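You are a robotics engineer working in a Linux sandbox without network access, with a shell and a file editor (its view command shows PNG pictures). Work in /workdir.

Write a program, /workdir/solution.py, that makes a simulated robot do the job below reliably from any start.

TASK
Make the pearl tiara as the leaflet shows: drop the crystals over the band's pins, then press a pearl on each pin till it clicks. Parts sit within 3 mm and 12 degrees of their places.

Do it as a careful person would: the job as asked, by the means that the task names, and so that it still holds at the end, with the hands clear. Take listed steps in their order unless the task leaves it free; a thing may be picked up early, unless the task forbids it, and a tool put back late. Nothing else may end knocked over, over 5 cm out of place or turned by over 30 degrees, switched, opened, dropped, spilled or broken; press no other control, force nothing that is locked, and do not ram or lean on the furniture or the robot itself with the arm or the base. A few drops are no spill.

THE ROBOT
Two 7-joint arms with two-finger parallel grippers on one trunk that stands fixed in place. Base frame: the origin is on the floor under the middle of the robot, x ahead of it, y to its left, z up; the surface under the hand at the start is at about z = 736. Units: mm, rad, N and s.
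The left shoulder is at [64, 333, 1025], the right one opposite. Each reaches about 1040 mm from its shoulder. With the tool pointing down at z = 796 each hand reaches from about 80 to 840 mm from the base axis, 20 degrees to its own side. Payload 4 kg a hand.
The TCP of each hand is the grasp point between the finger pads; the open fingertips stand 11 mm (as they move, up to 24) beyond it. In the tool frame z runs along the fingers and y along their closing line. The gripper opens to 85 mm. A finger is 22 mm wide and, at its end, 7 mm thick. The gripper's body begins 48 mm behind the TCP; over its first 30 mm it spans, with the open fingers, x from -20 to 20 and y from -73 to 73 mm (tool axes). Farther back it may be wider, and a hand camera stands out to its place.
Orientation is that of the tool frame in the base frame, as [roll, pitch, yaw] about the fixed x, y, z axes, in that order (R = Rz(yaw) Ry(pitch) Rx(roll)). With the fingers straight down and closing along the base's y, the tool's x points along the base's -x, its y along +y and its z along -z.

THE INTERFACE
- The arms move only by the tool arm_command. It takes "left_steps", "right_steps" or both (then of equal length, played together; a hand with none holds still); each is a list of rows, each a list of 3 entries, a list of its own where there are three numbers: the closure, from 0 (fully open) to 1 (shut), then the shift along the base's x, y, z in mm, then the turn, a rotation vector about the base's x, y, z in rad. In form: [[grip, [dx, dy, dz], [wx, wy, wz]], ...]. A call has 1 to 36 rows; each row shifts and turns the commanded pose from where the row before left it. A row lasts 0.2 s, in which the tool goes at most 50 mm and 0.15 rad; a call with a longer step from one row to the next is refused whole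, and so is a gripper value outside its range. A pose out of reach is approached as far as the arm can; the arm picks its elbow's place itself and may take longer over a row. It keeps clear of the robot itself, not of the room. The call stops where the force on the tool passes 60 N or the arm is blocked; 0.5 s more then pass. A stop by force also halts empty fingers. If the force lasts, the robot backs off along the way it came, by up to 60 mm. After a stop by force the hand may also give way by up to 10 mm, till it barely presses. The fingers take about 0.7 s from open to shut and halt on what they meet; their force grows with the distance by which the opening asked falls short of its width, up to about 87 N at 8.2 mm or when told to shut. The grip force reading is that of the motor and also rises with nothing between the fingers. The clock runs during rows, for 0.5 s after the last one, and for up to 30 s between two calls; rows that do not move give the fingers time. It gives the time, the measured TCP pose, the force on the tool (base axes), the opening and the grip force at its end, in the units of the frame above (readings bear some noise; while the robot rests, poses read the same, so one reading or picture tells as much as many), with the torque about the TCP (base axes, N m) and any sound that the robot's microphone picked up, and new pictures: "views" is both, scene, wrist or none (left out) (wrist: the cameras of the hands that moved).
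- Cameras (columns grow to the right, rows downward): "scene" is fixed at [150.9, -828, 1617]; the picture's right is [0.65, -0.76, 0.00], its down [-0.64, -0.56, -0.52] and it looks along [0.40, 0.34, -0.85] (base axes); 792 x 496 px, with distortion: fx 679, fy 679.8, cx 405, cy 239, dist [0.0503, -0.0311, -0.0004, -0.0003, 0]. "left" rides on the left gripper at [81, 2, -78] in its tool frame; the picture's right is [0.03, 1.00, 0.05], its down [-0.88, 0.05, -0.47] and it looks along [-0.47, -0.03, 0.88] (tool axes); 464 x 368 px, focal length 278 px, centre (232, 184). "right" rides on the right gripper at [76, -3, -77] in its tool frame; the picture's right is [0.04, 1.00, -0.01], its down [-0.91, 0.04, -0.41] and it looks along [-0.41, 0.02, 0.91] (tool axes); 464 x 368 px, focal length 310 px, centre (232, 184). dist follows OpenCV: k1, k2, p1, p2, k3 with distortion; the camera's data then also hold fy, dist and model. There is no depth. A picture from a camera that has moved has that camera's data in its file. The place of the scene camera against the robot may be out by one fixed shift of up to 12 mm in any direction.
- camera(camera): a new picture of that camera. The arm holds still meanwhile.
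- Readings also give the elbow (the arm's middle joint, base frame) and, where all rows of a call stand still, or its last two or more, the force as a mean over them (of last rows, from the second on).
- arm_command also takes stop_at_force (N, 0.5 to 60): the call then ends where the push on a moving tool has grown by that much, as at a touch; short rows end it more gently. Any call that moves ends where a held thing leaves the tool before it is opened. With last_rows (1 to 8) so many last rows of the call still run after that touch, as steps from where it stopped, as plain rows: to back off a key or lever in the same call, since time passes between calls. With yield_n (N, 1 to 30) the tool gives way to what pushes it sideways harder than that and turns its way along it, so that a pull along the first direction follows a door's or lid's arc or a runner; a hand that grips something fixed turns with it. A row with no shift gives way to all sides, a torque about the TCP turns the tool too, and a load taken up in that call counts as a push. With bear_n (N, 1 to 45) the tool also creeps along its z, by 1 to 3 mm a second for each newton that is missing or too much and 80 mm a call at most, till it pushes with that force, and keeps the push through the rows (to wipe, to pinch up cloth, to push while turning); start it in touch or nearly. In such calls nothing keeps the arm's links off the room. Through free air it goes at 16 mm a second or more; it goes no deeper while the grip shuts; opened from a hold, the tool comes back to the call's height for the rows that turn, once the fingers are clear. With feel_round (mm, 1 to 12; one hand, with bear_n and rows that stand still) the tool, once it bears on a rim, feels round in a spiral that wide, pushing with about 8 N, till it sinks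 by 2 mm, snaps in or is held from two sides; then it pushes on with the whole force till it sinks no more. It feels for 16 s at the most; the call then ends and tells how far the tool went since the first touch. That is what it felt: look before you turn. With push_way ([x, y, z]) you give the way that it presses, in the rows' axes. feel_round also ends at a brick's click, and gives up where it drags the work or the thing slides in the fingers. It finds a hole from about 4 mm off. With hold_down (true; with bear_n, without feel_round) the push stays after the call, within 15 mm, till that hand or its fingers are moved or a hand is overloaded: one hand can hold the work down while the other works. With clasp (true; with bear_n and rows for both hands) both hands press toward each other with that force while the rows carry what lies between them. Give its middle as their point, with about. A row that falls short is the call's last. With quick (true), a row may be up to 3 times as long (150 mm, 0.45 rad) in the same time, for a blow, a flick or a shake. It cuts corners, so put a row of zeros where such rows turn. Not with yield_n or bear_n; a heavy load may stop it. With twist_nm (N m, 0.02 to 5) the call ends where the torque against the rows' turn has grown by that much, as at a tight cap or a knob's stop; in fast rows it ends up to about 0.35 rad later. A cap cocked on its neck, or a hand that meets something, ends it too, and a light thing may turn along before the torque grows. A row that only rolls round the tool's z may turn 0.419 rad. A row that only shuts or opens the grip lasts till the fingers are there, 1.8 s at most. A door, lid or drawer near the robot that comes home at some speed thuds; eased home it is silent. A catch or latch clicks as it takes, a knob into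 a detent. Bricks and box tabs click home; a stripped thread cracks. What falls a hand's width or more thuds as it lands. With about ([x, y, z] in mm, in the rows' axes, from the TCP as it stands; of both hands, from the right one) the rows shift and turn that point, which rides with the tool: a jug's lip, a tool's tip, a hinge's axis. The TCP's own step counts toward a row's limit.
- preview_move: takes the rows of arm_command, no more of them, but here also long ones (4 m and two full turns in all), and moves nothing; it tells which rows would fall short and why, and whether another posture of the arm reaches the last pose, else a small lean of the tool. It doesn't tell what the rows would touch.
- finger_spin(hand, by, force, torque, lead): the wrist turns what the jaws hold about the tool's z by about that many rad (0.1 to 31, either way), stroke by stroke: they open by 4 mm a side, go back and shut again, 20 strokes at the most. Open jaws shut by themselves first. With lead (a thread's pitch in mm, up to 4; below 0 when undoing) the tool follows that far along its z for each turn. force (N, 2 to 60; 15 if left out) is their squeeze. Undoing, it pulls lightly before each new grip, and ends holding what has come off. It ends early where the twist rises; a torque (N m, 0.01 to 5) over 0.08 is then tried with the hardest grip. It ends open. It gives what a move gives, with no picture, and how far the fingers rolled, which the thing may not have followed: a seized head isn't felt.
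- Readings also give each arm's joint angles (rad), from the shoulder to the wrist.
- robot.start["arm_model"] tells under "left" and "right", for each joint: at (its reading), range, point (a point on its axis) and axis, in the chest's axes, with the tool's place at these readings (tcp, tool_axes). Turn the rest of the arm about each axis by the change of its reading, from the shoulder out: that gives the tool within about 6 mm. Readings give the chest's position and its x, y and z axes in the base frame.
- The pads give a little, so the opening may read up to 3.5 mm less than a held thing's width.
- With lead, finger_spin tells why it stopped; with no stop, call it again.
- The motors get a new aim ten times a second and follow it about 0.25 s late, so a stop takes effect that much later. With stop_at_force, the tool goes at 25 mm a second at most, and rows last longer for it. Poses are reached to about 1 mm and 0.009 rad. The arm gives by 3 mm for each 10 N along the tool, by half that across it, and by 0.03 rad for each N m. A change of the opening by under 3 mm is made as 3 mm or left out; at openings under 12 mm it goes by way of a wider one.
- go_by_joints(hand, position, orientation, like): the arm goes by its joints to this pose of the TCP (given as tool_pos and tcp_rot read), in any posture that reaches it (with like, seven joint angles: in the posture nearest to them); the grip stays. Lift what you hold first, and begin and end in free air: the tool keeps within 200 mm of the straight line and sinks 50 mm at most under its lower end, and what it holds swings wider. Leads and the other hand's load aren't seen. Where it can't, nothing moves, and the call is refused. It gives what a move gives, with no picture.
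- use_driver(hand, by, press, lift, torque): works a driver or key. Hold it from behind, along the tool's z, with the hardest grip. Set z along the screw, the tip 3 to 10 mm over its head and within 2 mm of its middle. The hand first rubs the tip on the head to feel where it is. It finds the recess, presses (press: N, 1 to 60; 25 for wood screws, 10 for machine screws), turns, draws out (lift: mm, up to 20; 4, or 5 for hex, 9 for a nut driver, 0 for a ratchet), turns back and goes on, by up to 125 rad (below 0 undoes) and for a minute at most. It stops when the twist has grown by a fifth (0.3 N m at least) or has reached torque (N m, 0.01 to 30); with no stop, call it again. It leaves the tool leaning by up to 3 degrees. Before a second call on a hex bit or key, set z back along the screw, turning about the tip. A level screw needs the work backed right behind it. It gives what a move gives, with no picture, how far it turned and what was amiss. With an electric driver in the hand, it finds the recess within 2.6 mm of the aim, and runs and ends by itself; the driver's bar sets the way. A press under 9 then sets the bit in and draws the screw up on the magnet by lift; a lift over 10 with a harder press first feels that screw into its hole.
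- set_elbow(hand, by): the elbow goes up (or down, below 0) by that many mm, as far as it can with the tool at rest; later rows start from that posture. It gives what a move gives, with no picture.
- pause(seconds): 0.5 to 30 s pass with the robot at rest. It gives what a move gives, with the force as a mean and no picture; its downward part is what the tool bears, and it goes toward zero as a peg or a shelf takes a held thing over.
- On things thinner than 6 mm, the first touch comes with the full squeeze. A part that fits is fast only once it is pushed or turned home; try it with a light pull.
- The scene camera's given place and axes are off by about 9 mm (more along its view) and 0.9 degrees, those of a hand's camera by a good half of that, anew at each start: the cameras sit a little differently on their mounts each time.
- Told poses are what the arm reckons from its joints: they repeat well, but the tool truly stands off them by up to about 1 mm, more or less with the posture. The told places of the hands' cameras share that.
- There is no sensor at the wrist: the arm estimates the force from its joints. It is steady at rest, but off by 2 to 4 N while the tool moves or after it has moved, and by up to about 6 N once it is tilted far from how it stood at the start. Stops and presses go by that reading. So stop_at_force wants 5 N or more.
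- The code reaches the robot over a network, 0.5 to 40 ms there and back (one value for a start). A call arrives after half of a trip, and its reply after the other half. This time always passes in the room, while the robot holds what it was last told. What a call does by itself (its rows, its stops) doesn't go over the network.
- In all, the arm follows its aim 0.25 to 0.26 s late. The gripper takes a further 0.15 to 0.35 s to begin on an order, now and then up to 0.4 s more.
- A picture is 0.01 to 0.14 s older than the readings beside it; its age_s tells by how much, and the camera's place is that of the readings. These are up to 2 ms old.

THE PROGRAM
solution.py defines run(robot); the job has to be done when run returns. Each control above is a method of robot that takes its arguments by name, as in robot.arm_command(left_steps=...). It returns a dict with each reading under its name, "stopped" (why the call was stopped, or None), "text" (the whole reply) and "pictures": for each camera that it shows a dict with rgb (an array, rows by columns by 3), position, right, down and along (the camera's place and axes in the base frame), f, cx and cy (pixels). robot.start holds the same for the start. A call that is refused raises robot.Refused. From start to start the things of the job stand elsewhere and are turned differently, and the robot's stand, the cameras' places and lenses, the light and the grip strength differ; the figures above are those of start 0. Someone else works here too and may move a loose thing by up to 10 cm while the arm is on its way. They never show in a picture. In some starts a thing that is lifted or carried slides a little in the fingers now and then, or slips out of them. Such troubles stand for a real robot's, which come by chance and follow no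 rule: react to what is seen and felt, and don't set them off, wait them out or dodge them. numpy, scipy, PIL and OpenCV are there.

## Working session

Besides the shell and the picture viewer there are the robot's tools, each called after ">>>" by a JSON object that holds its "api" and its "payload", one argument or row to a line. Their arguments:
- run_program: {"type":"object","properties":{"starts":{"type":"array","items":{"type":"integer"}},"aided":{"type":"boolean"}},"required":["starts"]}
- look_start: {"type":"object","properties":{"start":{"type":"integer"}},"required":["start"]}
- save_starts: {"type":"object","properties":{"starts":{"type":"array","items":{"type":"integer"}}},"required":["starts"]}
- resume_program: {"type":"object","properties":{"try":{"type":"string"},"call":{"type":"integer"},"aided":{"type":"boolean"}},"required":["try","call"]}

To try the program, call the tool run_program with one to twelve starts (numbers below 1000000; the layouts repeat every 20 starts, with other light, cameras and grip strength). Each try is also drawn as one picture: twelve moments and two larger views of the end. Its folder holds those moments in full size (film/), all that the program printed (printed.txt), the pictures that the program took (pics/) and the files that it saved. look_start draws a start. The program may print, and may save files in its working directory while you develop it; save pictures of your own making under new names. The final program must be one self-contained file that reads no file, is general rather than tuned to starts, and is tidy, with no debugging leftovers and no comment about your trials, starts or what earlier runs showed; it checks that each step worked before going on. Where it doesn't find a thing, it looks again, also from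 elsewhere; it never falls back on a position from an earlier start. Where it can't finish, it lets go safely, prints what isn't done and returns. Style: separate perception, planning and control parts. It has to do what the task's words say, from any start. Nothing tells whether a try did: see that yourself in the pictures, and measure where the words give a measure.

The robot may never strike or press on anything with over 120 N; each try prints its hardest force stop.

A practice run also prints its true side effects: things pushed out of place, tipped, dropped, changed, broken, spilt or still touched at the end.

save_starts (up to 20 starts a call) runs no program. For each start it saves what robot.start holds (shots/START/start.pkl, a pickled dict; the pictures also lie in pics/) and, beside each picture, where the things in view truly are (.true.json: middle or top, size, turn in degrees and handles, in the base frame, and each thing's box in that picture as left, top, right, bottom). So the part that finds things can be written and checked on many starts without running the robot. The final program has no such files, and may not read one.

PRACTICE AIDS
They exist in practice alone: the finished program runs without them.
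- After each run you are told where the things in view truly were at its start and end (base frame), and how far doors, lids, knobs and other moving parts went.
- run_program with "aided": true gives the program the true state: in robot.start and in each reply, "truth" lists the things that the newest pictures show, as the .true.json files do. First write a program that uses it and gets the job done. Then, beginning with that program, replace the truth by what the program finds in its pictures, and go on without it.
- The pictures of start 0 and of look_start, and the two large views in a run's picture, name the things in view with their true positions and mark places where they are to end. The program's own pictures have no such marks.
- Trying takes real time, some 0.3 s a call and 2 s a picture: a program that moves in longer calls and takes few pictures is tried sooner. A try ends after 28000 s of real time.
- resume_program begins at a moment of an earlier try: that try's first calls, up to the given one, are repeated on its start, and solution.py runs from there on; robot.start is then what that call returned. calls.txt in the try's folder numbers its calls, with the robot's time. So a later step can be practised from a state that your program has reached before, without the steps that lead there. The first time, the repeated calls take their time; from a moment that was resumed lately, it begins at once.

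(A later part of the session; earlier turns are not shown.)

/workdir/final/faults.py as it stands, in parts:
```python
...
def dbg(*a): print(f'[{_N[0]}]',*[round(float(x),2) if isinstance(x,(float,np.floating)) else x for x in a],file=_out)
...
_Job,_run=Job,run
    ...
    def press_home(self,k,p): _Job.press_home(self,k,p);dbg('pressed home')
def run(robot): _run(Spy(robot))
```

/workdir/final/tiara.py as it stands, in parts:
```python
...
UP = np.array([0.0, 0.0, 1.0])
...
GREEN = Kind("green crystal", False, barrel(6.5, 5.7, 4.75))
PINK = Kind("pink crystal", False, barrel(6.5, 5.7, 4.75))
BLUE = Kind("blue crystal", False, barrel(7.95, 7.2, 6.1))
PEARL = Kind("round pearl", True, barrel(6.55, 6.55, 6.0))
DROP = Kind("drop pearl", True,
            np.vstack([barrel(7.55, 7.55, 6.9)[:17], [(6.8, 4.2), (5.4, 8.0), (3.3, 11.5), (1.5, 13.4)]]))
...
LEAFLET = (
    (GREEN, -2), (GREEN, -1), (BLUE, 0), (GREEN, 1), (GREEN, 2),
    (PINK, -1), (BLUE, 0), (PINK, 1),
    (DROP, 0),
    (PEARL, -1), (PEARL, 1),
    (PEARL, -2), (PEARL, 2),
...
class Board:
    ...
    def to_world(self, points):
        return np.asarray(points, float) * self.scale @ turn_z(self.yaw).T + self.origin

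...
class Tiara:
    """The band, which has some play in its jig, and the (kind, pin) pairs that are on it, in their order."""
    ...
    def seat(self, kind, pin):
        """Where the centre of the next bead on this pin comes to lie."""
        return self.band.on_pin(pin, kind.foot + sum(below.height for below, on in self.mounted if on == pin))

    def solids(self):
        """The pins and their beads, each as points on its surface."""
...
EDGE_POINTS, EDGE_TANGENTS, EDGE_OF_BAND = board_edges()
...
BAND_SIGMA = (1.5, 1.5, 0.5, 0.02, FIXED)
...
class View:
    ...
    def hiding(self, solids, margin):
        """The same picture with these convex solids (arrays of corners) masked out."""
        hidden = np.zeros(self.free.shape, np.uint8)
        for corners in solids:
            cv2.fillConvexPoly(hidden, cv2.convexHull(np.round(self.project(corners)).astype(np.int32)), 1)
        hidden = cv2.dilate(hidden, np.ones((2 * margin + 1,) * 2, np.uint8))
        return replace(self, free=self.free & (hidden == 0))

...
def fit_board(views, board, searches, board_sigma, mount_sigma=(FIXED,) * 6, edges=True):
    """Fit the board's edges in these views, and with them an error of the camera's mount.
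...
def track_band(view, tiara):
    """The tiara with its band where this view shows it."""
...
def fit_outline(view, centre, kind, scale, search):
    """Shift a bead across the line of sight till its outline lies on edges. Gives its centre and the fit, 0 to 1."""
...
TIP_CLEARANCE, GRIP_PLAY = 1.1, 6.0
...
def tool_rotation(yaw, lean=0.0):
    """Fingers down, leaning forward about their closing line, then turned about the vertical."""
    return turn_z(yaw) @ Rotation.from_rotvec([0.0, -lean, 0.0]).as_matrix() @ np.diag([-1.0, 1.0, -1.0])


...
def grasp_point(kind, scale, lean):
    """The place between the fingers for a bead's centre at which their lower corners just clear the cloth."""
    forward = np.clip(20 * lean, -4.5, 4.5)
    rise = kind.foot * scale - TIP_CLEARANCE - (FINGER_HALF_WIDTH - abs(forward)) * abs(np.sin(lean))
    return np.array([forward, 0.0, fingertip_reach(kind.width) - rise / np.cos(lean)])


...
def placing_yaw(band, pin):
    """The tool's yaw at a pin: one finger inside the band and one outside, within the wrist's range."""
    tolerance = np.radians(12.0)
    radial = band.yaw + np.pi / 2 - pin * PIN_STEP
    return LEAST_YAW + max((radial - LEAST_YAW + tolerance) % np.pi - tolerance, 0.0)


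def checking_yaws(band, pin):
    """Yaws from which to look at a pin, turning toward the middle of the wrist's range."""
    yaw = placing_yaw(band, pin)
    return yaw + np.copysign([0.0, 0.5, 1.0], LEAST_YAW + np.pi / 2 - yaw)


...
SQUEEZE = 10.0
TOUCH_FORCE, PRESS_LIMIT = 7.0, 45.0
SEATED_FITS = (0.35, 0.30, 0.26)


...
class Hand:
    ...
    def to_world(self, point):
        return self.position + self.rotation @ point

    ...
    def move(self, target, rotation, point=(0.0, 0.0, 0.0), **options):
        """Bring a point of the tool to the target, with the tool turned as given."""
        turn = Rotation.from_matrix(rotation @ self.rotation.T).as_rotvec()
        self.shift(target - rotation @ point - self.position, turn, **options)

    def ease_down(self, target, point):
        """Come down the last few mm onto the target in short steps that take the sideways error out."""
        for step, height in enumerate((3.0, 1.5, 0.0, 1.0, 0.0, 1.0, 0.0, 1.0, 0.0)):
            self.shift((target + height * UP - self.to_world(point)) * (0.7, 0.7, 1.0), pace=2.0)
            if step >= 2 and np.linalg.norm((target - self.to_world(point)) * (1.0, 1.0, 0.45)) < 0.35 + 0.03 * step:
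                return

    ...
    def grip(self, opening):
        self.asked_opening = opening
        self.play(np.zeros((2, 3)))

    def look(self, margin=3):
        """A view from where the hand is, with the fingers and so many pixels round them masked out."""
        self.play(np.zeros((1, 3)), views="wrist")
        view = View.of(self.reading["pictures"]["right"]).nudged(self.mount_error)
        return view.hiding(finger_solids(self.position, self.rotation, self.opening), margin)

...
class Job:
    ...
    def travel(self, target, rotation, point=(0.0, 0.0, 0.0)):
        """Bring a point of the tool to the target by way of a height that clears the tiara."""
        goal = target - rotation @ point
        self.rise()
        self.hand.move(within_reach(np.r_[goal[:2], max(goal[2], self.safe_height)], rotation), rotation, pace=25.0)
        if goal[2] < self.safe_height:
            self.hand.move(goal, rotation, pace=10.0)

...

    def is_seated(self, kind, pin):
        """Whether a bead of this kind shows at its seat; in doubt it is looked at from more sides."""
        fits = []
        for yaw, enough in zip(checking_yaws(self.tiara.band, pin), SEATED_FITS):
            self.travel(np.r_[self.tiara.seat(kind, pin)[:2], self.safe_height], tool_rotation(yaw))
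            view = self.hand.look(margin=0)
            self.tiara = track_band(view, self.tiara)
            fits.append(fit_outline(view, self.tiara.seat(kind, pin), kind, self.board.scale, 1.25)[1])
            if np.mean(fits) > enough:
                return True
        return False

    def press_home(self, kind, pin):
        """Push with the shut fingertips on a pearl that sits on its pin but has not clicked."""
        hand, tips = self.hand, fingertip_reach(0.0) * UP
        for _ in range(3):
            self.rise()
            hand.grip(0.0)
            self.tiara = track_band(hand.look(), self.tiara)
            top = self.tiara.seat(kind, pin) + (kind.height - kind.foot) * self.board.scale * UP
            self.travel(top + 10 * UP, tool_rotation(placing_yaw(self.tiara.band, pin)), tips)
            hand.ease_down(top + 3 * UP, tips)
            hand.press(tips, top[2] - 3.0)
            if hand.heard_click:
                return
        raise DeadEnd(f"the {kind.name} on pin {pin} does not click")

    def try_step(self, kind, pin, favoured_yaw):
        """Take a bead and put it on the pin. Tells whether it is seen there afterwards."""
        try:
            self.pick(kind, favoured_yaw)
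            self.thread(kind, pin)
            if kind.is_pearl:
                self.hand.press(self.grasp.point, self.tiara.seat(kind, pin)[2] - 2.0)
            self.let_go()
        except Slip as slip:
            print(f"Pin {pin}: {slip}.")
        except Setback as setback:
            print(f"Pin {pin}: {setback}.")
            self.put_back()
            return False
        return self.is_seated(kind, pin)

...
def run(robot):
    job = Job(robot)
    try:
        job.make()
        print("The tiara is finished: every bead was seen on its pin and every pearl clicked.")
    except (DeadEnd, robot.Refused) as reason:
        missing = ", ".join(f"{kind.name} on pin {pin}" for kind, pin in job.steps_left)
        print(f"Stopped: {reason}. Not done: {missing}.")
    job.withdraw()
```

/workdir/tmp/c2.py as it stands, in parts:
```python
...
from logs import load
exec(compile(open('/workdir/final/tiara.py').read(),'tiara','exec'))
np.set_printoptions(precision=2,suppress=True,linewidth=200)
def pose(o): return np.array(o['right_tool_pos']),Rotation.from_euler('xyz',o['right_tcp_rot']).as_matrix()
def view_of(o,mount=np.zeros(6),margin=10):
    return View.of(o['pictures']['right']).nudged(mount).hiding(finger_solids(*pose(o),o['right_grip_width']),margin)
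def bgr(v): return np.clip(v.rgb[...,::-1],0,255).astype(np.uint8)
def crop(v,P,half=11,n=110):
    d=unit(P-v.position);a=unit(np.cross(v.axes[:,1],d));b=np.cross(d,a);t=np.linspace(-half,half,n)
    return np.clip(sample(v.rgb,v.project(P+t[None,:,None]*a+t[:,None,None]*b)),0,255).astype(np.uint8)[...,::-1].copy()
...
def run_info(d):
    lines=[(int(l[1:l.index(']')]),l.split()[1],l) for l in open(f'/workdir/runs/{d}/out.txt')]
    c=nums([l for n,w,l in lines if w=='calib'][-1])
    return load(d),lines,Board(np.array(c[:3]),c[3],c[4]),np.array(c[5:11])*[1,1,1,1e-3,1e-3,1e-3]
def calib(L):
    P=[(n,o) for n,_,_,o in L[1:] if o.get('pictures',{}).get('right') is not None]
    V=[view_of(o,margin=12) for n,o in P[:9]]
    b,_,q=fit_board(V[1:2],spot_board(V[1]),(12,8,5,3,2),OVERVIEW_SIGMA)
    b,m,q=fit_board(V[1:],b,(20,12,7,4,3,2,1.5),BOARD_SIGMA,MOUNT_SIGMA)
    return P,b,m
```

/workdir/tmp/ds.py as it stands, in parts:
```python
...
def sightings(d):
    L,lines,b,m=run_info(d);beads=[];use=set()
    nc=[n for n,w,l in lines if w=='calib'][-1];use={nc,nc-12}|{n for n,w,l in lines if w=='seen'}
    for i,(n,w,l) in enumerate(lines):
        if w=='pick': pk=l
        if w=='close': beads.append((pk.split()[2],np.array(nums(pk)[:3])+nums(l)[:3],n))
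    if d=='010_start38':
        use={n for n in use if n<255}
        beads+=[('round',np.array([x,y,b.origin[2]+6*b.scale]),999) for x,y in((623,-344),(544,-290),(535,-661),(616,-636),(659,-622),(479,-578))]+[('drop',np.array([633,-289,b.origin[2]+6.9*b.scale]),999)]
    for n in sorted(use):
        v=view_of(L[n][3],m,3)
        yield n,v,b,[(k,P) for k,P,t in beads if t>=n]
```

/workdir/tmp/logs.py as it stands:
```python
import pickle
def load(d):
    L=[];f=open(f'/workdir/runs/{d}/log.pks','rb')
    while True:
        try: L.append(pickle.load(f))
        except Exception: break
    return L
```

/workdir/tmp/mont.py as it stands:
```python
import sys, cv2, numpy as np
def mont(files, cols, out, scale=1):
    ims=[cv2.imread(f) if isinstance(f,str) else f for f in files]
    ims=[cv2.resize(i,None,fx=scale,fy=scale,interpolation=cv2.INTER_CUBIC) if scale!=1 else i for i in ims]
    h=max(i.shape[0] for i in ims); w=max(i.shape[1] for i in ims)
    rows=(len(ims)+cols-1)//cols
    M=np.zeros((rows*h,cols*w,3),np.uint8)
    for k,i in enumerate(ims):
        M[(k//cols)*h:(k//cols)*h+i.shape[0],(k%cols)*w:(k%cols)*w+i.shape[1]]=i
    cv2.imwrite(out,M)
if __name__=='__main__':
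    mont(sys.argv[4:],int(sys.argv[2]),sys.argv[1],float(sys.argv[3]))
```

View /workdir/tmp/a.png

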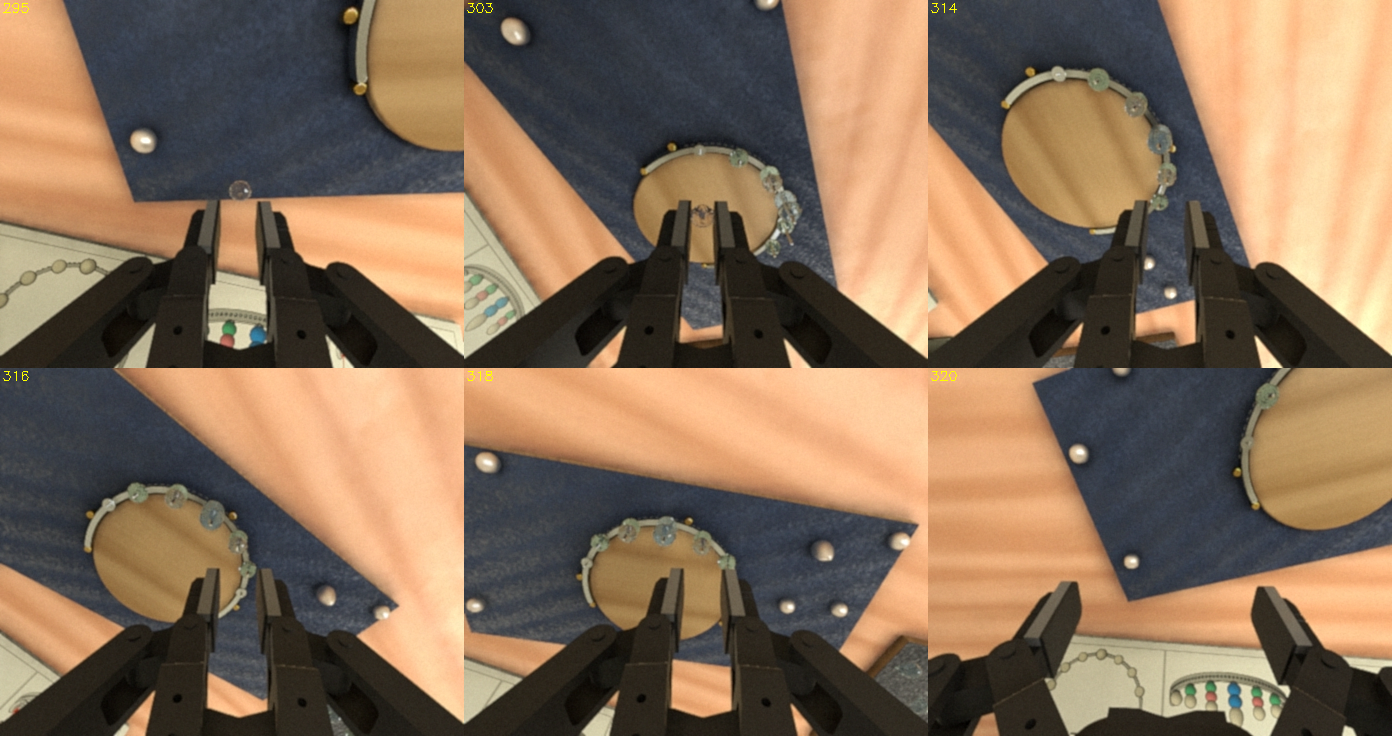

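```bash
cd /workdir && sed -n 1,14p runs/011_start342/out.txt | cut -c1-170; grep -h -i "seat" runs/011_start342/out.txt | cut -c1-120 | head -30; cat > tmp/d3.py <<'EOF'
exec(open('/workdir/tmp/c2.py').read())
L=load('012_start342');P,b,m=calib(L)
t=Tiara(b,LEAFLET[:7]);ims=[]
for n in (303,314,316,318):
    v=view_of(L[n][3],m,0);t=track_band(v,t);S=t.seat(PINK,1)
    print(n,t.band,S,[ '%.2f'%fit_outline(v,S,PINK,b.scale,s)[1] for s in (1.25,2.5)],fit_outline(v,S,PINK,b.scale,2.5)[0]-S)
    ims.append(crop(v,S,16,250))
mont(ims,4,'/workdir/tmp/a.png')
EOF
python tmp/d3.py
```

```text
[2] guess [ 600. -450.  752.] Board(origin=array([ 660., -455.,  752.]), yaw=0.3141592653589793, scale=1.0)
[4] overview Board(origin=array([ 659.51, -449.7 ,  752.  ]), yaw=0.29258811348367836, scale=0.9665688105414221) [0.68]
[18] calib Board(origin=array([ 663.08, -446.46,  751.46]), yaw=0.29758074110845467, scale=0.9941655542070538) [ 2.94  2.02 -8.57 -2.1   0.46 -5.75] [0.77 0.87 0.95 0.79 
[18] seen 8 loose 8 [('bl', 1.3), ('bl', 1.4), ('gr', 1.3), ('gr', 1.4), ('pi', 1.2), ('ro', 1.7), ('ro', 1.7), ('ro', 1.8)]
[18] seen 7 loose 15 [('bl', 1.3), ('bl', 1.4), ('dr', 1.7), ('gr', 1.2), ('gr', 1.2), ('gr', 1.3), ('gr', 1.4), ('pi', 1.2), ('pi', 1.3), ('ro', 1.7), ('ro', 1.7), ('ro'
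[18] pick green crystal [ 636.04 -633.06  756.19] yaw 43.0 lean 0.0 cost 0.02
[21] seen 2 loose 15 [('bl', 1.3), ('bl', 1.4), ('dr', 1.7), ('gr', 1.2), ('gr', 1.2), ('gr', 1.3), ('gr', 1.6), ('pi', 1.2), ('pi', 1.3), ('ro', 1.7), ('ro', 1.7), ('ro'
[21] close [-0.2   0.46  0.  ] 1.57
[29] at [0.29 0.05 0.19] [ 2.   1.  -0.9]
[31] gripped -0.22 48.5 [ 2.   1.1 -0.8] [ 0.29  0.   20.81] seen [-0.17  0.44  0.  ] 0.58
[34] band [ 663.21 -446.46  751.33] 16.95 0.84
[34] staged 0.0 [-0.63  0.5   0.  ] 0.32
[43] insert -2 (0, 0, 0) [ 0.29  0.25 -1.89] [-0.04 -0.05 14.01] 13.71 [ 1.7 -0.7 -0.9] False
[47] check 0.45 [ 636.06 -504.55  767.39]
303 Board(origin=array([ 662.67, -446.99,  750.99]), yaw=np.float64(0.3003645101541265), scale=np.float64(0.9933084451070463)) [ 599.05 -439.41  776.46] ['0.06', '0.06'] [-1.48 -0.31  0.22]
314 Board(origin=array([ 662.12, -446.72,  750.98]), yaw=np.float64(0.2970541315670935), scale=np.float64(0.9933084451126146)) [ 598.52 -438.93  776.46] ['0.29', '0.29'] [-0.03  0.32  0.16]
316 Board(origin=array([ 662.33, -446.88,  751.02]), yaw=np.float64(0.2932203918620366), scale=np.float64(0.9933084451350521)) [ 598.77 -438.85  776.5 ] ['0.19', '0.19'] [0.15 0.55 0.27]
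318 Board(origin=array([ 662.28, -446.96,  751.1 ]), yaw=np.float64(0.2984536085408561), scale=np.float64(0.9933084451983175)) [ 598.68 -439.26  776.58] ['0.15', '0.21'] [-2.96 -0.12 -1.34]
```

View /workdir/tmp/a.png

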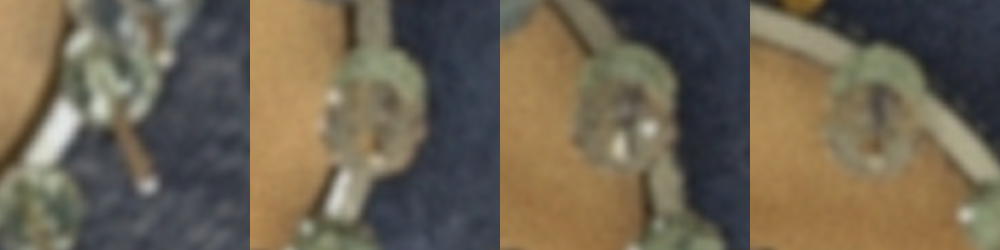

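```bash
cd /workdir && cat > tmp/d4.py <<'EOF'
exec(open('/workdir/tmp/c2.py').read())
from multiprocessing import Pool
cv2.setNumThreads(1)
def one(d):
    L,lines,b,m=run_info(d);rows=[];t=Tiara(b);k=-1;last=None
    for n,w,l in lines:
        if w=='check' and last!='check':
            k+=1
            if k>=15: break
            kind,pin=LEAFLET[k];v=view_of(L[n][3],m,0);t=track_band(v,replace(t,mounted=LEAFLET[:k]))
            rows.append((kind.name,1,fit_outline(v,t.seat(kind,pin),kind,b.scale,1.25)[1],d,n))
            t2=replace(t,mounted=LEAFLET[:k+1])
            for p in (pin-1,pin,pin+1):
                nx=next((kk for kk,pp in LEAFLET[k+1:] if pp==p),None)
                if nx: rows.append((nx.name,0,fit_outline(v,t2.seat(nx,p),nx,b.scale,1.25)[1],d,n))
        if w!='band': last=w
    return rows
D=[d for d in sorted(os.listdir('/workdir/runs')) if '008'<=d[:3]<='011' and d!='010_start38']
rows=sum(Pool(2).map(one,D),[])
for nm in sorted({r[0] for r in rows}):
    for y in (1,0):
        A=np.array([r[2] for r in rows if r[0]==nm and r[1]==y])
        if len(A): print(nm,y,len(A),np.percentile(A,[0,5,25,50,75,95,100]))
EOF
python tmp/d4.py
```

```text
blue crystal 1 62 [0.03 0.09 0.31 0.43 0.49 0.54 0.56]
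blue crystal 0 124 [0.   0.   0.09 0.16 0.19 0.24 0.27]
drop pearl 1 31 [0.   0.   0.   0.46 0.52 0.54 0.59]
drop pearl 0 62 [0.   0.   0.09 0.14 0.16 0.2  0.21]
green crystal 1 124 [0.27 0.36 0.46 0.56 0.62 0.7  0.76]
green crystal 0 93 [0.   0.   0.   0.19 0.22 0.31 0.34]
pink crystal 1 62 [0.07 0.09 0.28 0.42 0.49 0.6  0.66]
pink crystal 0 155 [0.   0.   0.12 0.15 0.21 0.32 0.44]
round pearl 1 186 [0.   0.01 0.38 0.56 0.62 0.74 0.84]
round pearl 0 496 [0.   0.   0.1  0.16 0.21 0.29 0.35]
```

```bash
cd /workdir && awk '{print $2}' runs/011_start342/out.txt | sort | uniq -c; for d in runs/008_start* runs/009_start* runs/010_start* runs/011_start*; do echo -n "$(basename $d):$(grep -c ' check ' $d/out.txt)/$(grep -c ' insert ' $d/out.txt) "; done; echo; sed -n 14,24p runs/011_start342/out.txt | cut -c1-130
```

```text
      7 ##
      1 SLIDE
     15 at
     15 band
      1 calib
     17 check
     15 close
     15 gripped
      1 guess
     15 insert
      1 overview
     15 pick
      7 pressed
     17 seen
     15 staged
008_start0:15/15 008_start2:15/15 009_start1:15/15 009_start10:15/15 009_start13:15/15 009_start15:15/15 009_start3:15/15 009_start5:15/17 009_start6:15/15 009_start8:15/15 010_start24:15/15 010_start27:15/15 010_start29:15/15 010_start31:15/15 010_start32:15/15 010_start34:15/15 010_start36:15/15 010_start37:15/15 010_start38:8/8 010_start39:15/15 011_start1049:15/15 011_start1150:17/15 011_start140:15/15 011_start241:15/15 011_start342:17/15 011_start38:15/15 011_start443:15/15 011_start544:16/16 011_start645:15/15 011_start746:15/15 011_start847:15/15 011_start948:15/15 
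[47] check 0.45 [ 636.06 -504.55  767.39]
[47] pick green crystal [ 659.4  -545.55  756.19] yaw 43.0 lean 0.0 cost 0.02
[50] seen 1 loose 14 [('bl', 1.3), ('bl', 1.4), ('dr', 1.7), ('gr', 1.2), ('gr', 1.2), ('gr', 1.5), ('pi', 1.2), ('pi', 1.3), ('ro
[50] close [-0.16 -0.02  0.  ] 1.54
[60] at [-0.09  0.16  1.09] [ 2.2 -0.5 -1.5]
[62] gripped -0.22 49.1 [ 2.1 -0.5 -1.6] [-0.09  0.   21.71] seen [-0.16  0.52 -0.  ] 0.63
[65] band [ 663.12 -446.55  751.7 ] 17.05 0.92
[65] staged 0.0 [-1.21 -0.45 -0.  ] 0.31
[72] insert -1 (0, 0, 0) [-0.15  0.1  -0.78] [-0.08  0.02 22.82] 23.35 [ 1.4  0.1 -0.2] False
[76] check 0.56 [ 614.76 -488.65  767.76]
[76] pick blue crystal [ 711.   -592.97  757.53] yaw 43.0 lean 0.0 cost 0.02
```

```bash
cd /workdir && cat > tmp/d4.py <<'EOF'
exec(open('/workdir/tmp/c2.py').read())
from multiprocessing import Pool
cv2.setNumThreads(1)
K={'drop':DROP,'round':PEARL,'blue':BLUE,'green':GREEN,'pink':PINK}
def one(d):
    L,lines,b,m=run_info(d);rows=[];t=Tiara(b);fresh=False
    for n,w,l in lines:
        if w=='pick': kind=K[l.split()[2]]
        if w=='insert': pin=int(l.split()[2]);fresh=True
        if w=='check' and fresh:
            fresh=False
            v=view_of(L[n][3],m,0);t=track_band(v,t)
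            rows.append((kind.name,1,fit_outline(v,t.seat(kind,pin),kind,b.scale,1.25)[1],d,n))
            t=replace(t,mounted=t.mounted+((kind,pin),))
            for p in (pin,):
                want=[kk for kk,pp in LEAFLET if pp==p][sum(pp==p for kk,pp in t.mounted):]
                if want: rows.append((want[0].name,0,fit_outline(v,t.seat(want[0],p),want[0],b.scale,1.25)[1],d,n))
            for p in (pin-1,pin+1):
                want=[kk for kk,pp in LEAFLET if pp==p][sum(pp==p for kk,pp in t.mounted):]
                if want: rows.append((want[0].name,-1,fit_outline(v,t.seat(want[0],p),want[0],b.scale,1.25)[1],d,n))
    return rows
D=[d for d in sorted(os.listdir('/workdir/runs')) if '008'<=d[:3]<='011' and d not in('010_start38','011_start544')]
rows=sum(Pool(2).map(one,D),[])
for nm in sorted({r[0] for r in rows}):
    for y in (1,0,-1):
        A=np.array([r[2] for r in rows if r[0]==nm and r[1]==y])
        if len(A): print(nm,y,len(A),np.percentile(A,[0,5,25,50,75,95,100]))
EOF
python tmp/d4.py; grep -n -B3 -A8 "check 0\.[0-2]" runs/011_start544/out.txt | cut -c1-120 | head -30; cat runs/011_start544/printed.txt
```

```text
blue crystal 1 60 [0.03 0.09 0.3  0.44 0.49 0.54 0.56]
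blue crystal 0 30 [0.03 0.03 0.08 0.14 0.17 0.21 0.24]
blue crystal -1 90 [0.   0.   0.1  0.16 0.2  0.24 0.27]
drop pearl 1 30 [0.   0.   0.   0.46 0.52 0.54 0.59]
drop pearl 0 30 [0.   0.   0.02 0.11 0.14 0.16 0.16]
drop pearl -1 30 [0.07 0.1  0.14 0.16 0.18 0.2  0.21]
green crystal 1 120 [0.27 0.36 0.46 0.57 0.62 0.7  0.76]
green crystal -1 90 [0.   0.   0.   0.19 0.23 0.31 0.34]
pink crystal 1 60 [0.07 0.09 0.27 0.43 0.49 0.6  0.66]
pink crystal 0 60 [0.04 0.06 0.1  0.12 0.14 0.22 0.31]
pink crystal -1 90 [0.   0.   0.14 0.19 0.24 0.35 0.44]
round pearl 1 180 [0.   0.01 0.37 0.56 0.63 0.74 0.84]
round pearl 0 120 [0.   0.   0.07 0.1  0.15 0.22 0.26]
round pearl -1 360 [0.   0.   0.13 0.18 0.23 0.3  0.35]
The tiara is finished.
```

```bash
cd /workdir && sed -i "s/'008'<=d\[:3\]/'010'<=d[:3]/" tmp/d4.py && cat >> tmp/d4.py <<'EOF'
print([(r[0][:2],'%.2f'%r[2],r[3],r[4]) for r in rows if r[1]==1 and r[2]<.33][:20])
EOF
python tmp/d4.py; grep -n -A12 "SLIDE\|slip" runs/011_start544/out.txt | cut -c1-140 | head -10;  grep " check \| insert \|pressed" runs/011_start544/out.txt | cut -c1-120 | tail -12
```

```text
blue crystal 1 40 [0.32 0.38 0.43 0.47 0.51 0.56 0.56]
blue crystal 0 20 [0.08 0.1  0.14 0.16 0.19 0.21 0.24]
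blue crystal -1 60 [0.08 0.1  0.15 0.18 0.21 0.25 0.27]
drop pearl 1 20 [0.37 0.43 0.47 0.5  0.52 0.55 0.59]
drop pearl 0 20 [0.07 0.08 0.11 0.14 0.15 0.16 0.16]
drop pearl -1 20 [0.11 0.14 0.15 0.16 0.19 0.21 0.21]
green crystal 1 80 [0.36 0.45 0.51 0.59 0.65 0.71 0.76]
green crystal -1 60 [0.13 0.14 0.18 0.21 0.26 0.31 0.34]
pink crystal 1 40 [0.28 0.35 0.42 0.45 0.53 0.61 0.66]
pink crystal 0 40 [0.09 0.09 0.11 0.12 0.15 0.26 0.31]
pink crystal -1 60 [0.1  0.13 0.15 0.2  0.25 0.39 0.44]
round pearl 1 120 [0.36 0.47 0.56 0.6  0.66 0.75 0.84]
round pearl 0 80 [0.05 0.07 0.09 0.13 0.16 0.22 0.26]
round pearl -1 240 [0.06 0.1  0.15 0.19 0.22 0.3  0.35]
[('bl', '0.32', '011_start342', 109), ('pi', '0.28', '011_start342', 245)]
[375] insert -2 (0, 0, 0) [-0.24  0.71 -1.7 ] [-0.43  0.29  5.5 ] 6.16 [-0.6  0.7  3.5] False
[379] pressed 0.0 0.0 0.65 [-4.1  2.5 14. ] True
[385] check 0.52 [ 581.68 -558.85  777.25]
[410] insert 2 (0, 0, 0) [ 0.02  0.48 -1.57] [ 0.13 -0.43  4.23] 6.16 [0.  0.4 1.9] False
[414] pressed 0.0 0.0 -0.63 [-3.6  1.8 15.4] True
[420] check 0.51 [ 558.74 -467.73  777.28]
[445] insert -3 (0, 0, 0) [-0.21 -0.09 -1.34] [-0.07  0.4   4.96] 6.16 [ 0.5 -0.5  4. ] False
[449] pressed 0.0 0.0 -0.2 [-2.3  1.3 14.2] True
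[455] check 0.62 [ 606.97 -565.92  768.31]
[494] insert 3 (0, 0, 0) [-0.    0.36 -1.2 ] [-0.09 -0.64  5.  ] 6.16 [0.6 0.7 3.5] False
[498] pressed 0.0 0.0 -0.26 [-3.4  2.1 17. ] True
[503] check 0.63 [ 577.2  -449.5   768.25]
```

```bash
cd /workdir && cp final/tiara.py final/tiara_v1.py && python - <<'EOF'
p='final/tiara.py';s=open(p).read()
a=s.index('def checking_yaws');b=s.index('# ====',a)
s=s[:a]+s[b:]
s=s.replace('SEATED_FITS = (0.35, 0.30, 0.26)\n','CLEAR_FIT = 0.44\n')
a=s.index('    def is_seated(');b=s.index('    def press_home(')
s=s[:a]+'''    def looks_seated(self, kind, pin):
        """Whether the outline of a bead of this kind shows clearly at its seat."""
        rotation = tool_rotation(placing_yaw(self.tiara.band, pin))
        self.travel(np.r_[self.tiara.seat(kind, pin)[:2], self.safe_height], rotation)
        view = self.hand.look(margin=0)
        self.tiara = track_band(view, self.tiara)
        return fit_outline(view, self.tiara.seat(kind, pin), kind, self.board.scale, 1.25)[1] > CLEAR_FIT

    def feels_seated(self, kind, pin):
        """Whether the fingers, closing round the seat, meet a bead as wide as this kind."""
        hand, width = self.hand, self.width(kind)
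        rotation, point = tool_rotation(placing_yaw(self.tiara.band, pin)), grasp_point(kind, self.board.scale, 0.0)
        place = self.tiara.seat(kind, pin) + UP
        self.travel(place + 24 * UP, rotation, point)
        hand.move(place + 4 * UP, rotation, point, pace=3.0, stop_at_force=TOUCH_FORCE)
        if hand.to_world(point)[2] > place[2] + 7:
            return False
        hand.ease_down(place, point)
        hand.grip(width - SQUEEZE / 2)
        met = hand.opening > width - SQUEEZE / 4
        hand.grip(width + GRIP_PLAY)
        return met

'''+s[b:]
s=s.replace('Tells whether it is seen there afterwards.','Tells whether it is seen or felt there afterwards.')
s=s.replace('return self.is_seated(kind, pin)','return self.looks_seated(kind, pin) or self.feels_seated(kind, pin)')
s=s.replace('every bead was seen on its pin','every bead was seen or felt on its pin')
open(p,'w').write(s)
f=open('final/faults.py').read()
f=f.replace("def run(robot): _run","""    def looks_seated(self,k,p):
        r=_Job.looks_seated(self,k,p);self.looked=r;return False
    def feels_seated(self,k,p):
        b=self.tiara.band;r=_Job.feels_seated(self,k,p);dbg('felt',k.name,p,self.looked,r,b.origin,b.yaw*57.3);return r
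def run(robot): _run""")
open('final/faults.py','w').write(f)
EOF
sed -n '/^def placing_yaw/,/^TRAVEL/p' final/tiara.py; cat final/tiara.py final/faults.py > solution.py; python -m py_compile solution.py && awk 'length>120' final/tiara.py
```

```text
def placing_yaw(band, pin):
    """The tool's yaw at a pin: one finger inside the band and one outside, within the wrist's range."""
    tolerance = np.radians(12.0)
    radial = band.yaw + np.pi / 2 - pin * PIN_STEP
    return LEAST_YAW + max((radial - LEAST_YAW + tolerance) % np.pi - tolerance, 0.0)


# ======================================================================================
# Control
# ======================================================================================

TRAVEL_HEIGHT = 95.0
```

>>> {"api": "run_program", "payload": {
  "starts": [342,15],
  "aided": true
}}

```text
start 342: the program ran to its end; ended at 358 s after 264 calls; force stops 0; side effects: none; picture: runs/013_start342/film.png
truly, at the start (base frame, mm): green tiara crystal middle [703.0, -301.0, 756.0], turned 26.0 degrees; green tiara crystal middle [649.0, -263.0, 756.0], turned 58.0 degrees; pink tiara crystal middle [601.0, -323.0, 756.0], turned -7.0 degrees; large blue tiara crystal middle [711.0, -593.0, 758.0], turned -90.0 degrees; large blue tiara crystal middle [706.0, -527.0, 758.0], turned -132.0 degrees; green tiara crystal middle [659.0, -545.0, 756.0], turned -91.0 degrees; pink tiara crystal middle [778.0, -534.0, 756.0], turned -34.0 degrees; green tiara crystal middle [636.0, -633.0, 756.0], turned 129.0 degrees; round tiara pearl middle [626.0, -340.0, 758.0], turned 144.0 degrees; round tiara pearl middle [608.0, -297.0, 758.0], turned 152.0 degrees; round tiara pearl middle [536.0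, -303.0, 758.0], turned 130.0 degrees; tiara drop pearl middle [568.0, -350.0, 762.0], turned 163.0 degrees; round tiara pearl middle [758.0, -592.0, 758.0], turned -18.0 degrees; round tiara pearl middle [671.0, -626.0, 758.0], turned -167.0 degrees; round tiara pearl middle [619.0, -594.0, 758.0], turned 47.0 degrees; tiara band middle [642.0, -453.0, 773.0], turned -73.0 degrees
truly, at the end (base frame, mm): green tiara crystal middle [529.0, -395.0, 746.0], turned 15.0 degrees; green tiara crystal middle [599.0, -439.0, 768.0], turned 138.0 degrees; pink tiara crystal middle [601.0, -323.0, 756.0], turned -7.0 degrees; large blue tiara crystal middle [601.0, -465.0, 770.0], turned -26.0 degrees; large blue tiara crystal middle [706.0, -527.0, 758.0], turned -132.0 degrees; green tiara crystal middle [614.0, -488.0, 768.0], turned -2.0 degrees; pink tiara crystal middle [778.0, -534.0, 756.0], turned -34.0 degrees; green tiara crystal middle [635.0, -505.0, 768.0], turned 62.0 degrees; round tiara pearl middle [626.0, -340.0, 758.0], turned 144.0 degrees; round tiara pearl middle [608.0, -297.0, 758.0], turned 152.0 degrees; round tiara pearl middle [536.0, -303.0, 758.0], turned 130.0 degrees; tiara drop pearl middle [568.0, -350.0, 762.0], turned 163.0 degrees; round tiara pearl middle [758.0, -592.0, 758.0], turned -18.0 degrees; round tiara pearl middle [671.0, -626.0, 758.0], turned -167.0 degrees; round tiara pearl middle [619.0, -594.0, 758.0], turned 47.0 degrees; tiara band middle [641.0, -453.0, 773.0], turned -73.0 degrees
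Pin 1: the green crystal slipped out of the fingers.
Pin 2: the green crystal was not at its place.
Stopped: no green crystal was found. Not done: green crystal on pin 2, pink crystal on pin -1, blue crystal on pin 0, pink crystal on pin 1, drop pearl on pin 0, round pearl on pin -1, round pearl on pin 1, round pearl on pin -2, round pearl on pin 2, round pearl on pin -3, round pearl on pin 3.

start 15: the program ran to its end; ended at 916 s after 759 calls; force stops 0; side effects: none; picture: runs/013_start15/film.png
truly, at the start (base frame, mm): green tiara crystal middle [660.0, -237.0, 760.0], turned 172.0 degrees; green tiara crystal middle [684.0, -293.0, 760.0], turned -40.0 degrees; pink tiara crystal middle [721.0, -300.0, 760.0], turned 8.0 degrees; large blue tiara crystal middle [759.0, -240.0, 761.0], turned 19.0 degrees; large blue tiara crystal middle [775.0, -305.0, 761.0], turned 129.0 degrees; green tiara crystal middle [823.0, -523.0, 759.0], turned 103.0 degrees; pink tiara crystal middle [765.0, -549.0, 760.0], turned -87.0 degrees; green tiara crystal middle [718.0, -537.0, 760.0], turned 111.0 degrees; round tiara pearl middle [807.0, -554.0, 761.0], turned -100.0 degrees; round tiara pearl middle [697.0, -567.0, 761.0], turned 10.0 degrees; round tiara pearl middle [695.0, -526.0, 761.0], turned -158.0 degrees; tiara drop pearl middle [651.0, -317.0, 765.0], turned 43.0 degrees; round tiara pearl middle [756.0, -519.0, 761.0], turned -177.0 degrees; round tiara pearl middle [727.0, -579.0, 761.0], turned 37.0 degrees; round tiara pearl middle [689.0, -242.0, 761.0], turned -110.0 degrees; brooch frame middle [629.0, 28.0, 770.0], turned -60.0 degrees
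truly, at the end (base frame, mm): green tiara crystal middle [682.0, -439.0, 771.0], turned -95.0 degrees; green tiara crystal middle [701.0, -459.0, 771.0], turned 62.0 degrees; pink tiara crystal middle [682.0, -439.0, 780.0], turned 84.0 degrees; large blue tiara crystal middle [674.0, -415.0, 772.0], turned 72.0 degrees; large blue tiara crystal middle [674.0, -414.0, 784.0], turned -176.0 degrees; green tiara crystal middle [677.0, -388.0, 771.0], turned 167.0 degrees; pink tiara crystal middle [678.0, -389.0, 780.0], turned -150.0 degrees; green tiara crystal middle [690.0, -366.0, 771.0], turned 141.0 degrees; round tiara pearl middle [724.0, -470.0, 772.0], turned -111.0 degrees; round tiara pearl middle [677.0, -389.0, 791.0], turned 64.0 degrees; round tiara pearl middle [683.0, -440.0, 791.0], turned -81.0 degrees; tiara drop pearl middle [675.0, -415.0, 800.0], turned 96.0 degrees; round tiara pearl middle [690.0, -366.0, 781.0], turned -172.0 degrees; round tiara pearl middle [700.0, -459.0, 781.0], turned 138.0 degrees; round tiara pearl middle [712.0, -351.0, 772.0], turned -128.0 degrees; tiara band middle [715.0, -411.0, 775.0], turned -84.0 degrees
Pin 1: the green crystal slipped out of the fingers.
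The tiara is finished: every bead was seen or felt on its pin and every pearl clicked.
```

```bash
cd /workdir && grep -h "felt\|##\|pressed" runs/013_start15/out.txt | cut -c1-120; echo; grep -c . /dev/null; for d in runs/00[89]_start* runs/01[01]_start*; do x=$(grep -v "finished" $d/printed.txt | cut -c1-90 | tr '\n' '|'); s=$(grep -c SLIDE $d/out.txt); [ -n "$x" -o "$s" != 0 ] && echo "$(basename $d) slides=$s $x"; done; grep -h SLIDE runs/00[89]_start*/out.txt runs/01[01]_start*/out.txt | cut -c1-100
```

```text
[53] felt green crystal -2 True True [ 736.24 -408.07  755.2 ] 6.13
[95] felt green crystal -1 True True [ 735.93 -408.1   755.2 ] 5.59
[156] felt blue crystal 0 True True [ 735.28 -408.53  755.18] 6.03
[186] felt green crystal 1 False False [ 735.44 -408.63  755.1 ] 5.93
[223] felt green crystal 1 True True [ 735.77 -408.26  754.96] 6.57
[274] felt green crystal 2 True True [ 735.82 -407.91  755.17] 6.35
[307] felt pink crystal -1 True True [ 736.17 -408.48  755.17] 6.8
[344] felt blue crystal 0 True True [ 736.05 -408.38  755.25] 7.11
[388] felt pink crystal 1 True True [ 736.28 -408.36  755.14] 6.56
[431] felt drop pearl 0 True True [ 736.46 -408.43  755.29] 6.62
[461] ## ['heard: snap']
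[475] pressed home
[504] ## ['heard: snap']
[518] felt round pearl -1 True True [ 736.58 -408.53  755.05] 7.09
[549] ## ['heard: snap']
[563] felt round pearl 1 True True [ 736.45 -408.36  754.95] 7.13
[595] ## ['heard: snap']
[612] felt round pearl -2 True True [ 736.64 -408.83  754.97] 6.13
[636] ## ['heard: snap']
[650] felt round pearl 2 True True [ 737.14 -408.73  755.21] 6.3
[689] felt round pearl -3 True True [ 737.45 -408.76  754.89] 6.82
[706] ## ['heard: snap']
[707] pressed home
[716] ## ['right hand out of reach, approached as far as the arm can: row 2 (row 2: the arm']
[743] ## ['heard: snap']
[757] felt round pearl 3 False True [ 737.8  -408.42  755.14] 3.51

0
010_start32 slides=0 Pin +1: the green crystal was not at its place.|Pin +2: the green crystal was not at its place.|
010_start37 slides=0 Pin -1: the round pearl was not at its place.|
010_start38 slides=0 Pin +0: no drop pearl was found.|Pin +0: no drop pearl was found.|Pin +0: no drop pearl was found.|Pin +0: no drop pearl was found.|Pin +0: no drop pearl was found.|Pin +0: no drop pearl was found.|Pin +0: no drop pearl was found.|Pin +0: no drop pearl was found.|Stopped: the drop pearl could not be put on pin +0. Not done: drop pearl on pin +0, round |
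010_start39 slides=0 Pin -1: the round pearl was not at its place.|
011_start342 slides=1 
[228] SLIDE [-2.31  0.81  0.24]
```

View /workdir/runs/013_start342/film.png

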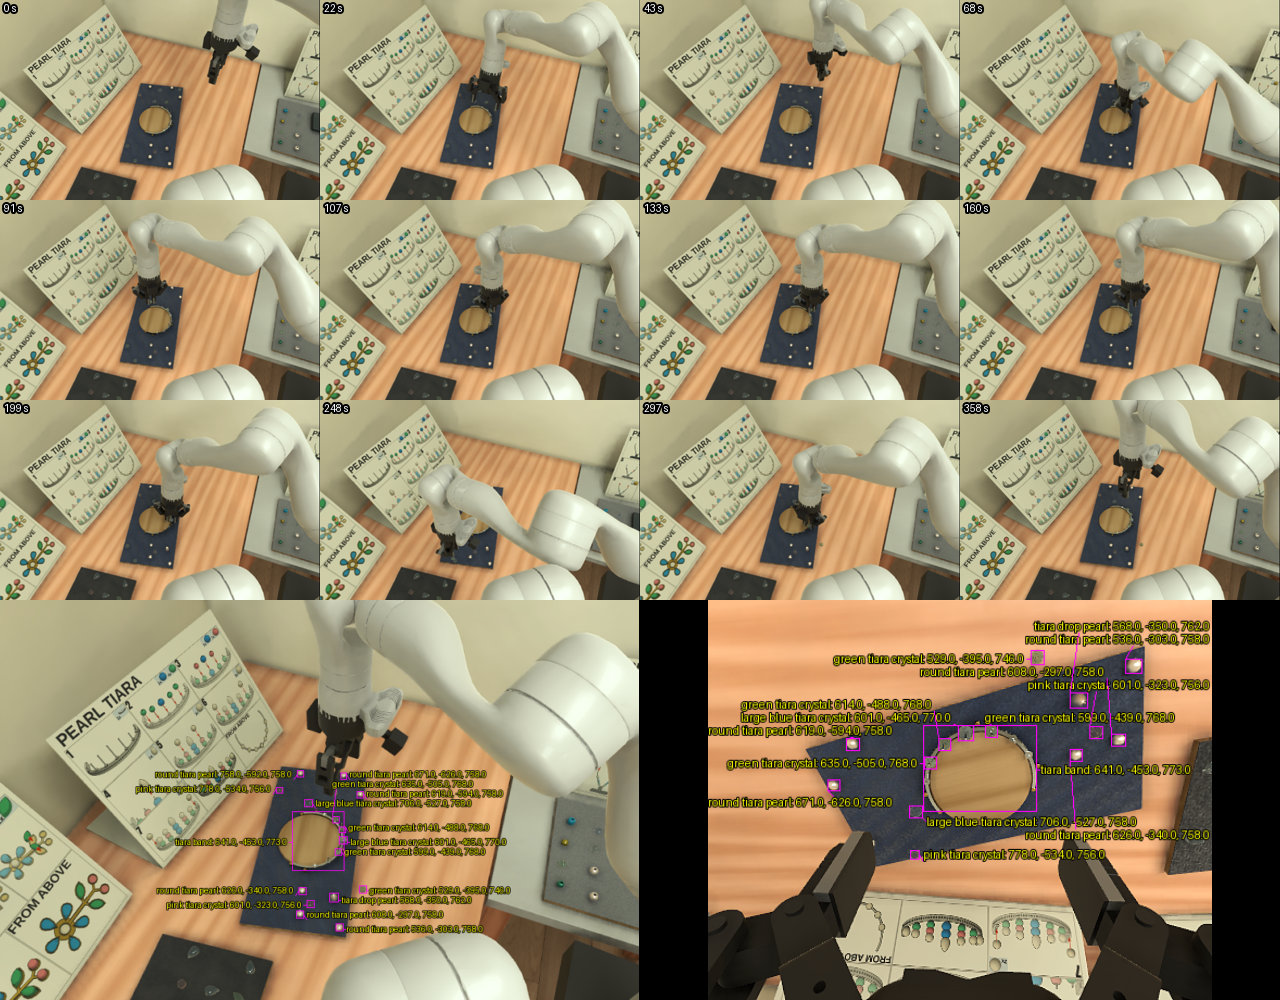

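```bash
cd /workdir && grep -v slide runs/013_start342/out.txt | cut -c1-110 | tail -8; cat > tmp/d5.py <<'EOF'
exec(open('/workdir/tmp/c2.py').read())
L=load('013_start342')
last=None
for n,nm,k,o in L:
    if o.get('pictures') and 'truth' in o:
        T=[t['centre'] for t in o['truth'] if 'green tiara' in t['name'] and t['centre'][1]>-430]
        if T!=last: print(n,o['time'],T);last=T
L=load('013_start15');P,b,m=calib(L)
t=Tiara(replace(b,origin=np.array([737.45,-408.76,754.89]),yaw=np.radians(6.82)),LEAFLET[:14]);ims=[]
for n,o in P:
    if n<712: continue
    v=view_of(o,m,0);vv=v.hiding(t.solids(),1)
    F=[fit_board([vv],replace(t.band,yaw=t.band.yaw+d),(3,2,1.5),BAND_SIGMA,edges=EDGE_OF_BAND) for d in(0,-.025,.025)]
    print(n,[('%.2f'%np.degrees(f[0].yaw),'%.3f'%f[2][0]) for f in F]);ims.append(bgr(v))
    if o['right_tool_pos'][2]>830: t=track_band(v,t)
mont(ims,3,'/workdir/tmp/a.png')
print(L[716][3]['text'][:400])
EOF
python tmp/d5.py
```

```text
[132] picked 2 blue crystal [ 710.5  -592.9   757.24]
[132] FAULT offset (-2, 0, 2.5)
[160] felt blue crystal 0 False True [ 662.13 -446.79  751.5 ] 16.9
[175] picked 3 green crystal [ 702.43 -301.04  755.9 ]
[178] FAULT drop
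[192] felt green crystal 1 False False [ 662.3  -446.97  751.25] 16.79
[207] picked 3 green crystal [ 647.81 -262.51  755.9 ]
[234] felt green crystal 1 False True [ 662.38 -446.8   751.17] 16.83
0 0.0 [[703.0, -301.0, 756.0], [649.0, -263.0, 756.0]]
180 230.9 [[660.0, -267.0, 758.0], [648.0, -263.0, 756.0]]
210 266.3 []
223 285.8 [[529.0, -395.0, 746.0]]
713 [('6.61', '0.974'), ('6.57', '0.974'), ('6.64', '0.987')]
715 [('6.69', '0.948'), ('6.57', '0.948'), ('6.88', '0.961')]
718 [('6.53', '0.976'), ('6.50', '0.976'), ('6.58', '0.976')]
729 [('6.61', '0.926'), ('6.48', '0.903'), ('6.80', '0.926')]
749 [('6.78', '0.699'), ('3.16', '0.770'), ('6.87', '0.714')]
time: 865.6
left_tool_pos: [452.0, -84.5, 1051.2]
left_tcp_rot: [-3.142, 0.0, 3.141]
left_force: [-1.0, -0.8, 0.7]
left_moment: [-0.02, -0.12, -0.29]
left_grip_width: 85.1
left_gripper_force: 0.0
left_joint angles: [0.826, 0.653, 0.033, 0.911, -0.021, 1.578, 2.342]
left_elbow: [238.1, 146.0, 1358.9]
right_tool_pos: [750.3, -257.6, 865.5]
right_tcp_rot: [-3.141, 0.002, -3.016]
right_force: [-0.9, -
```

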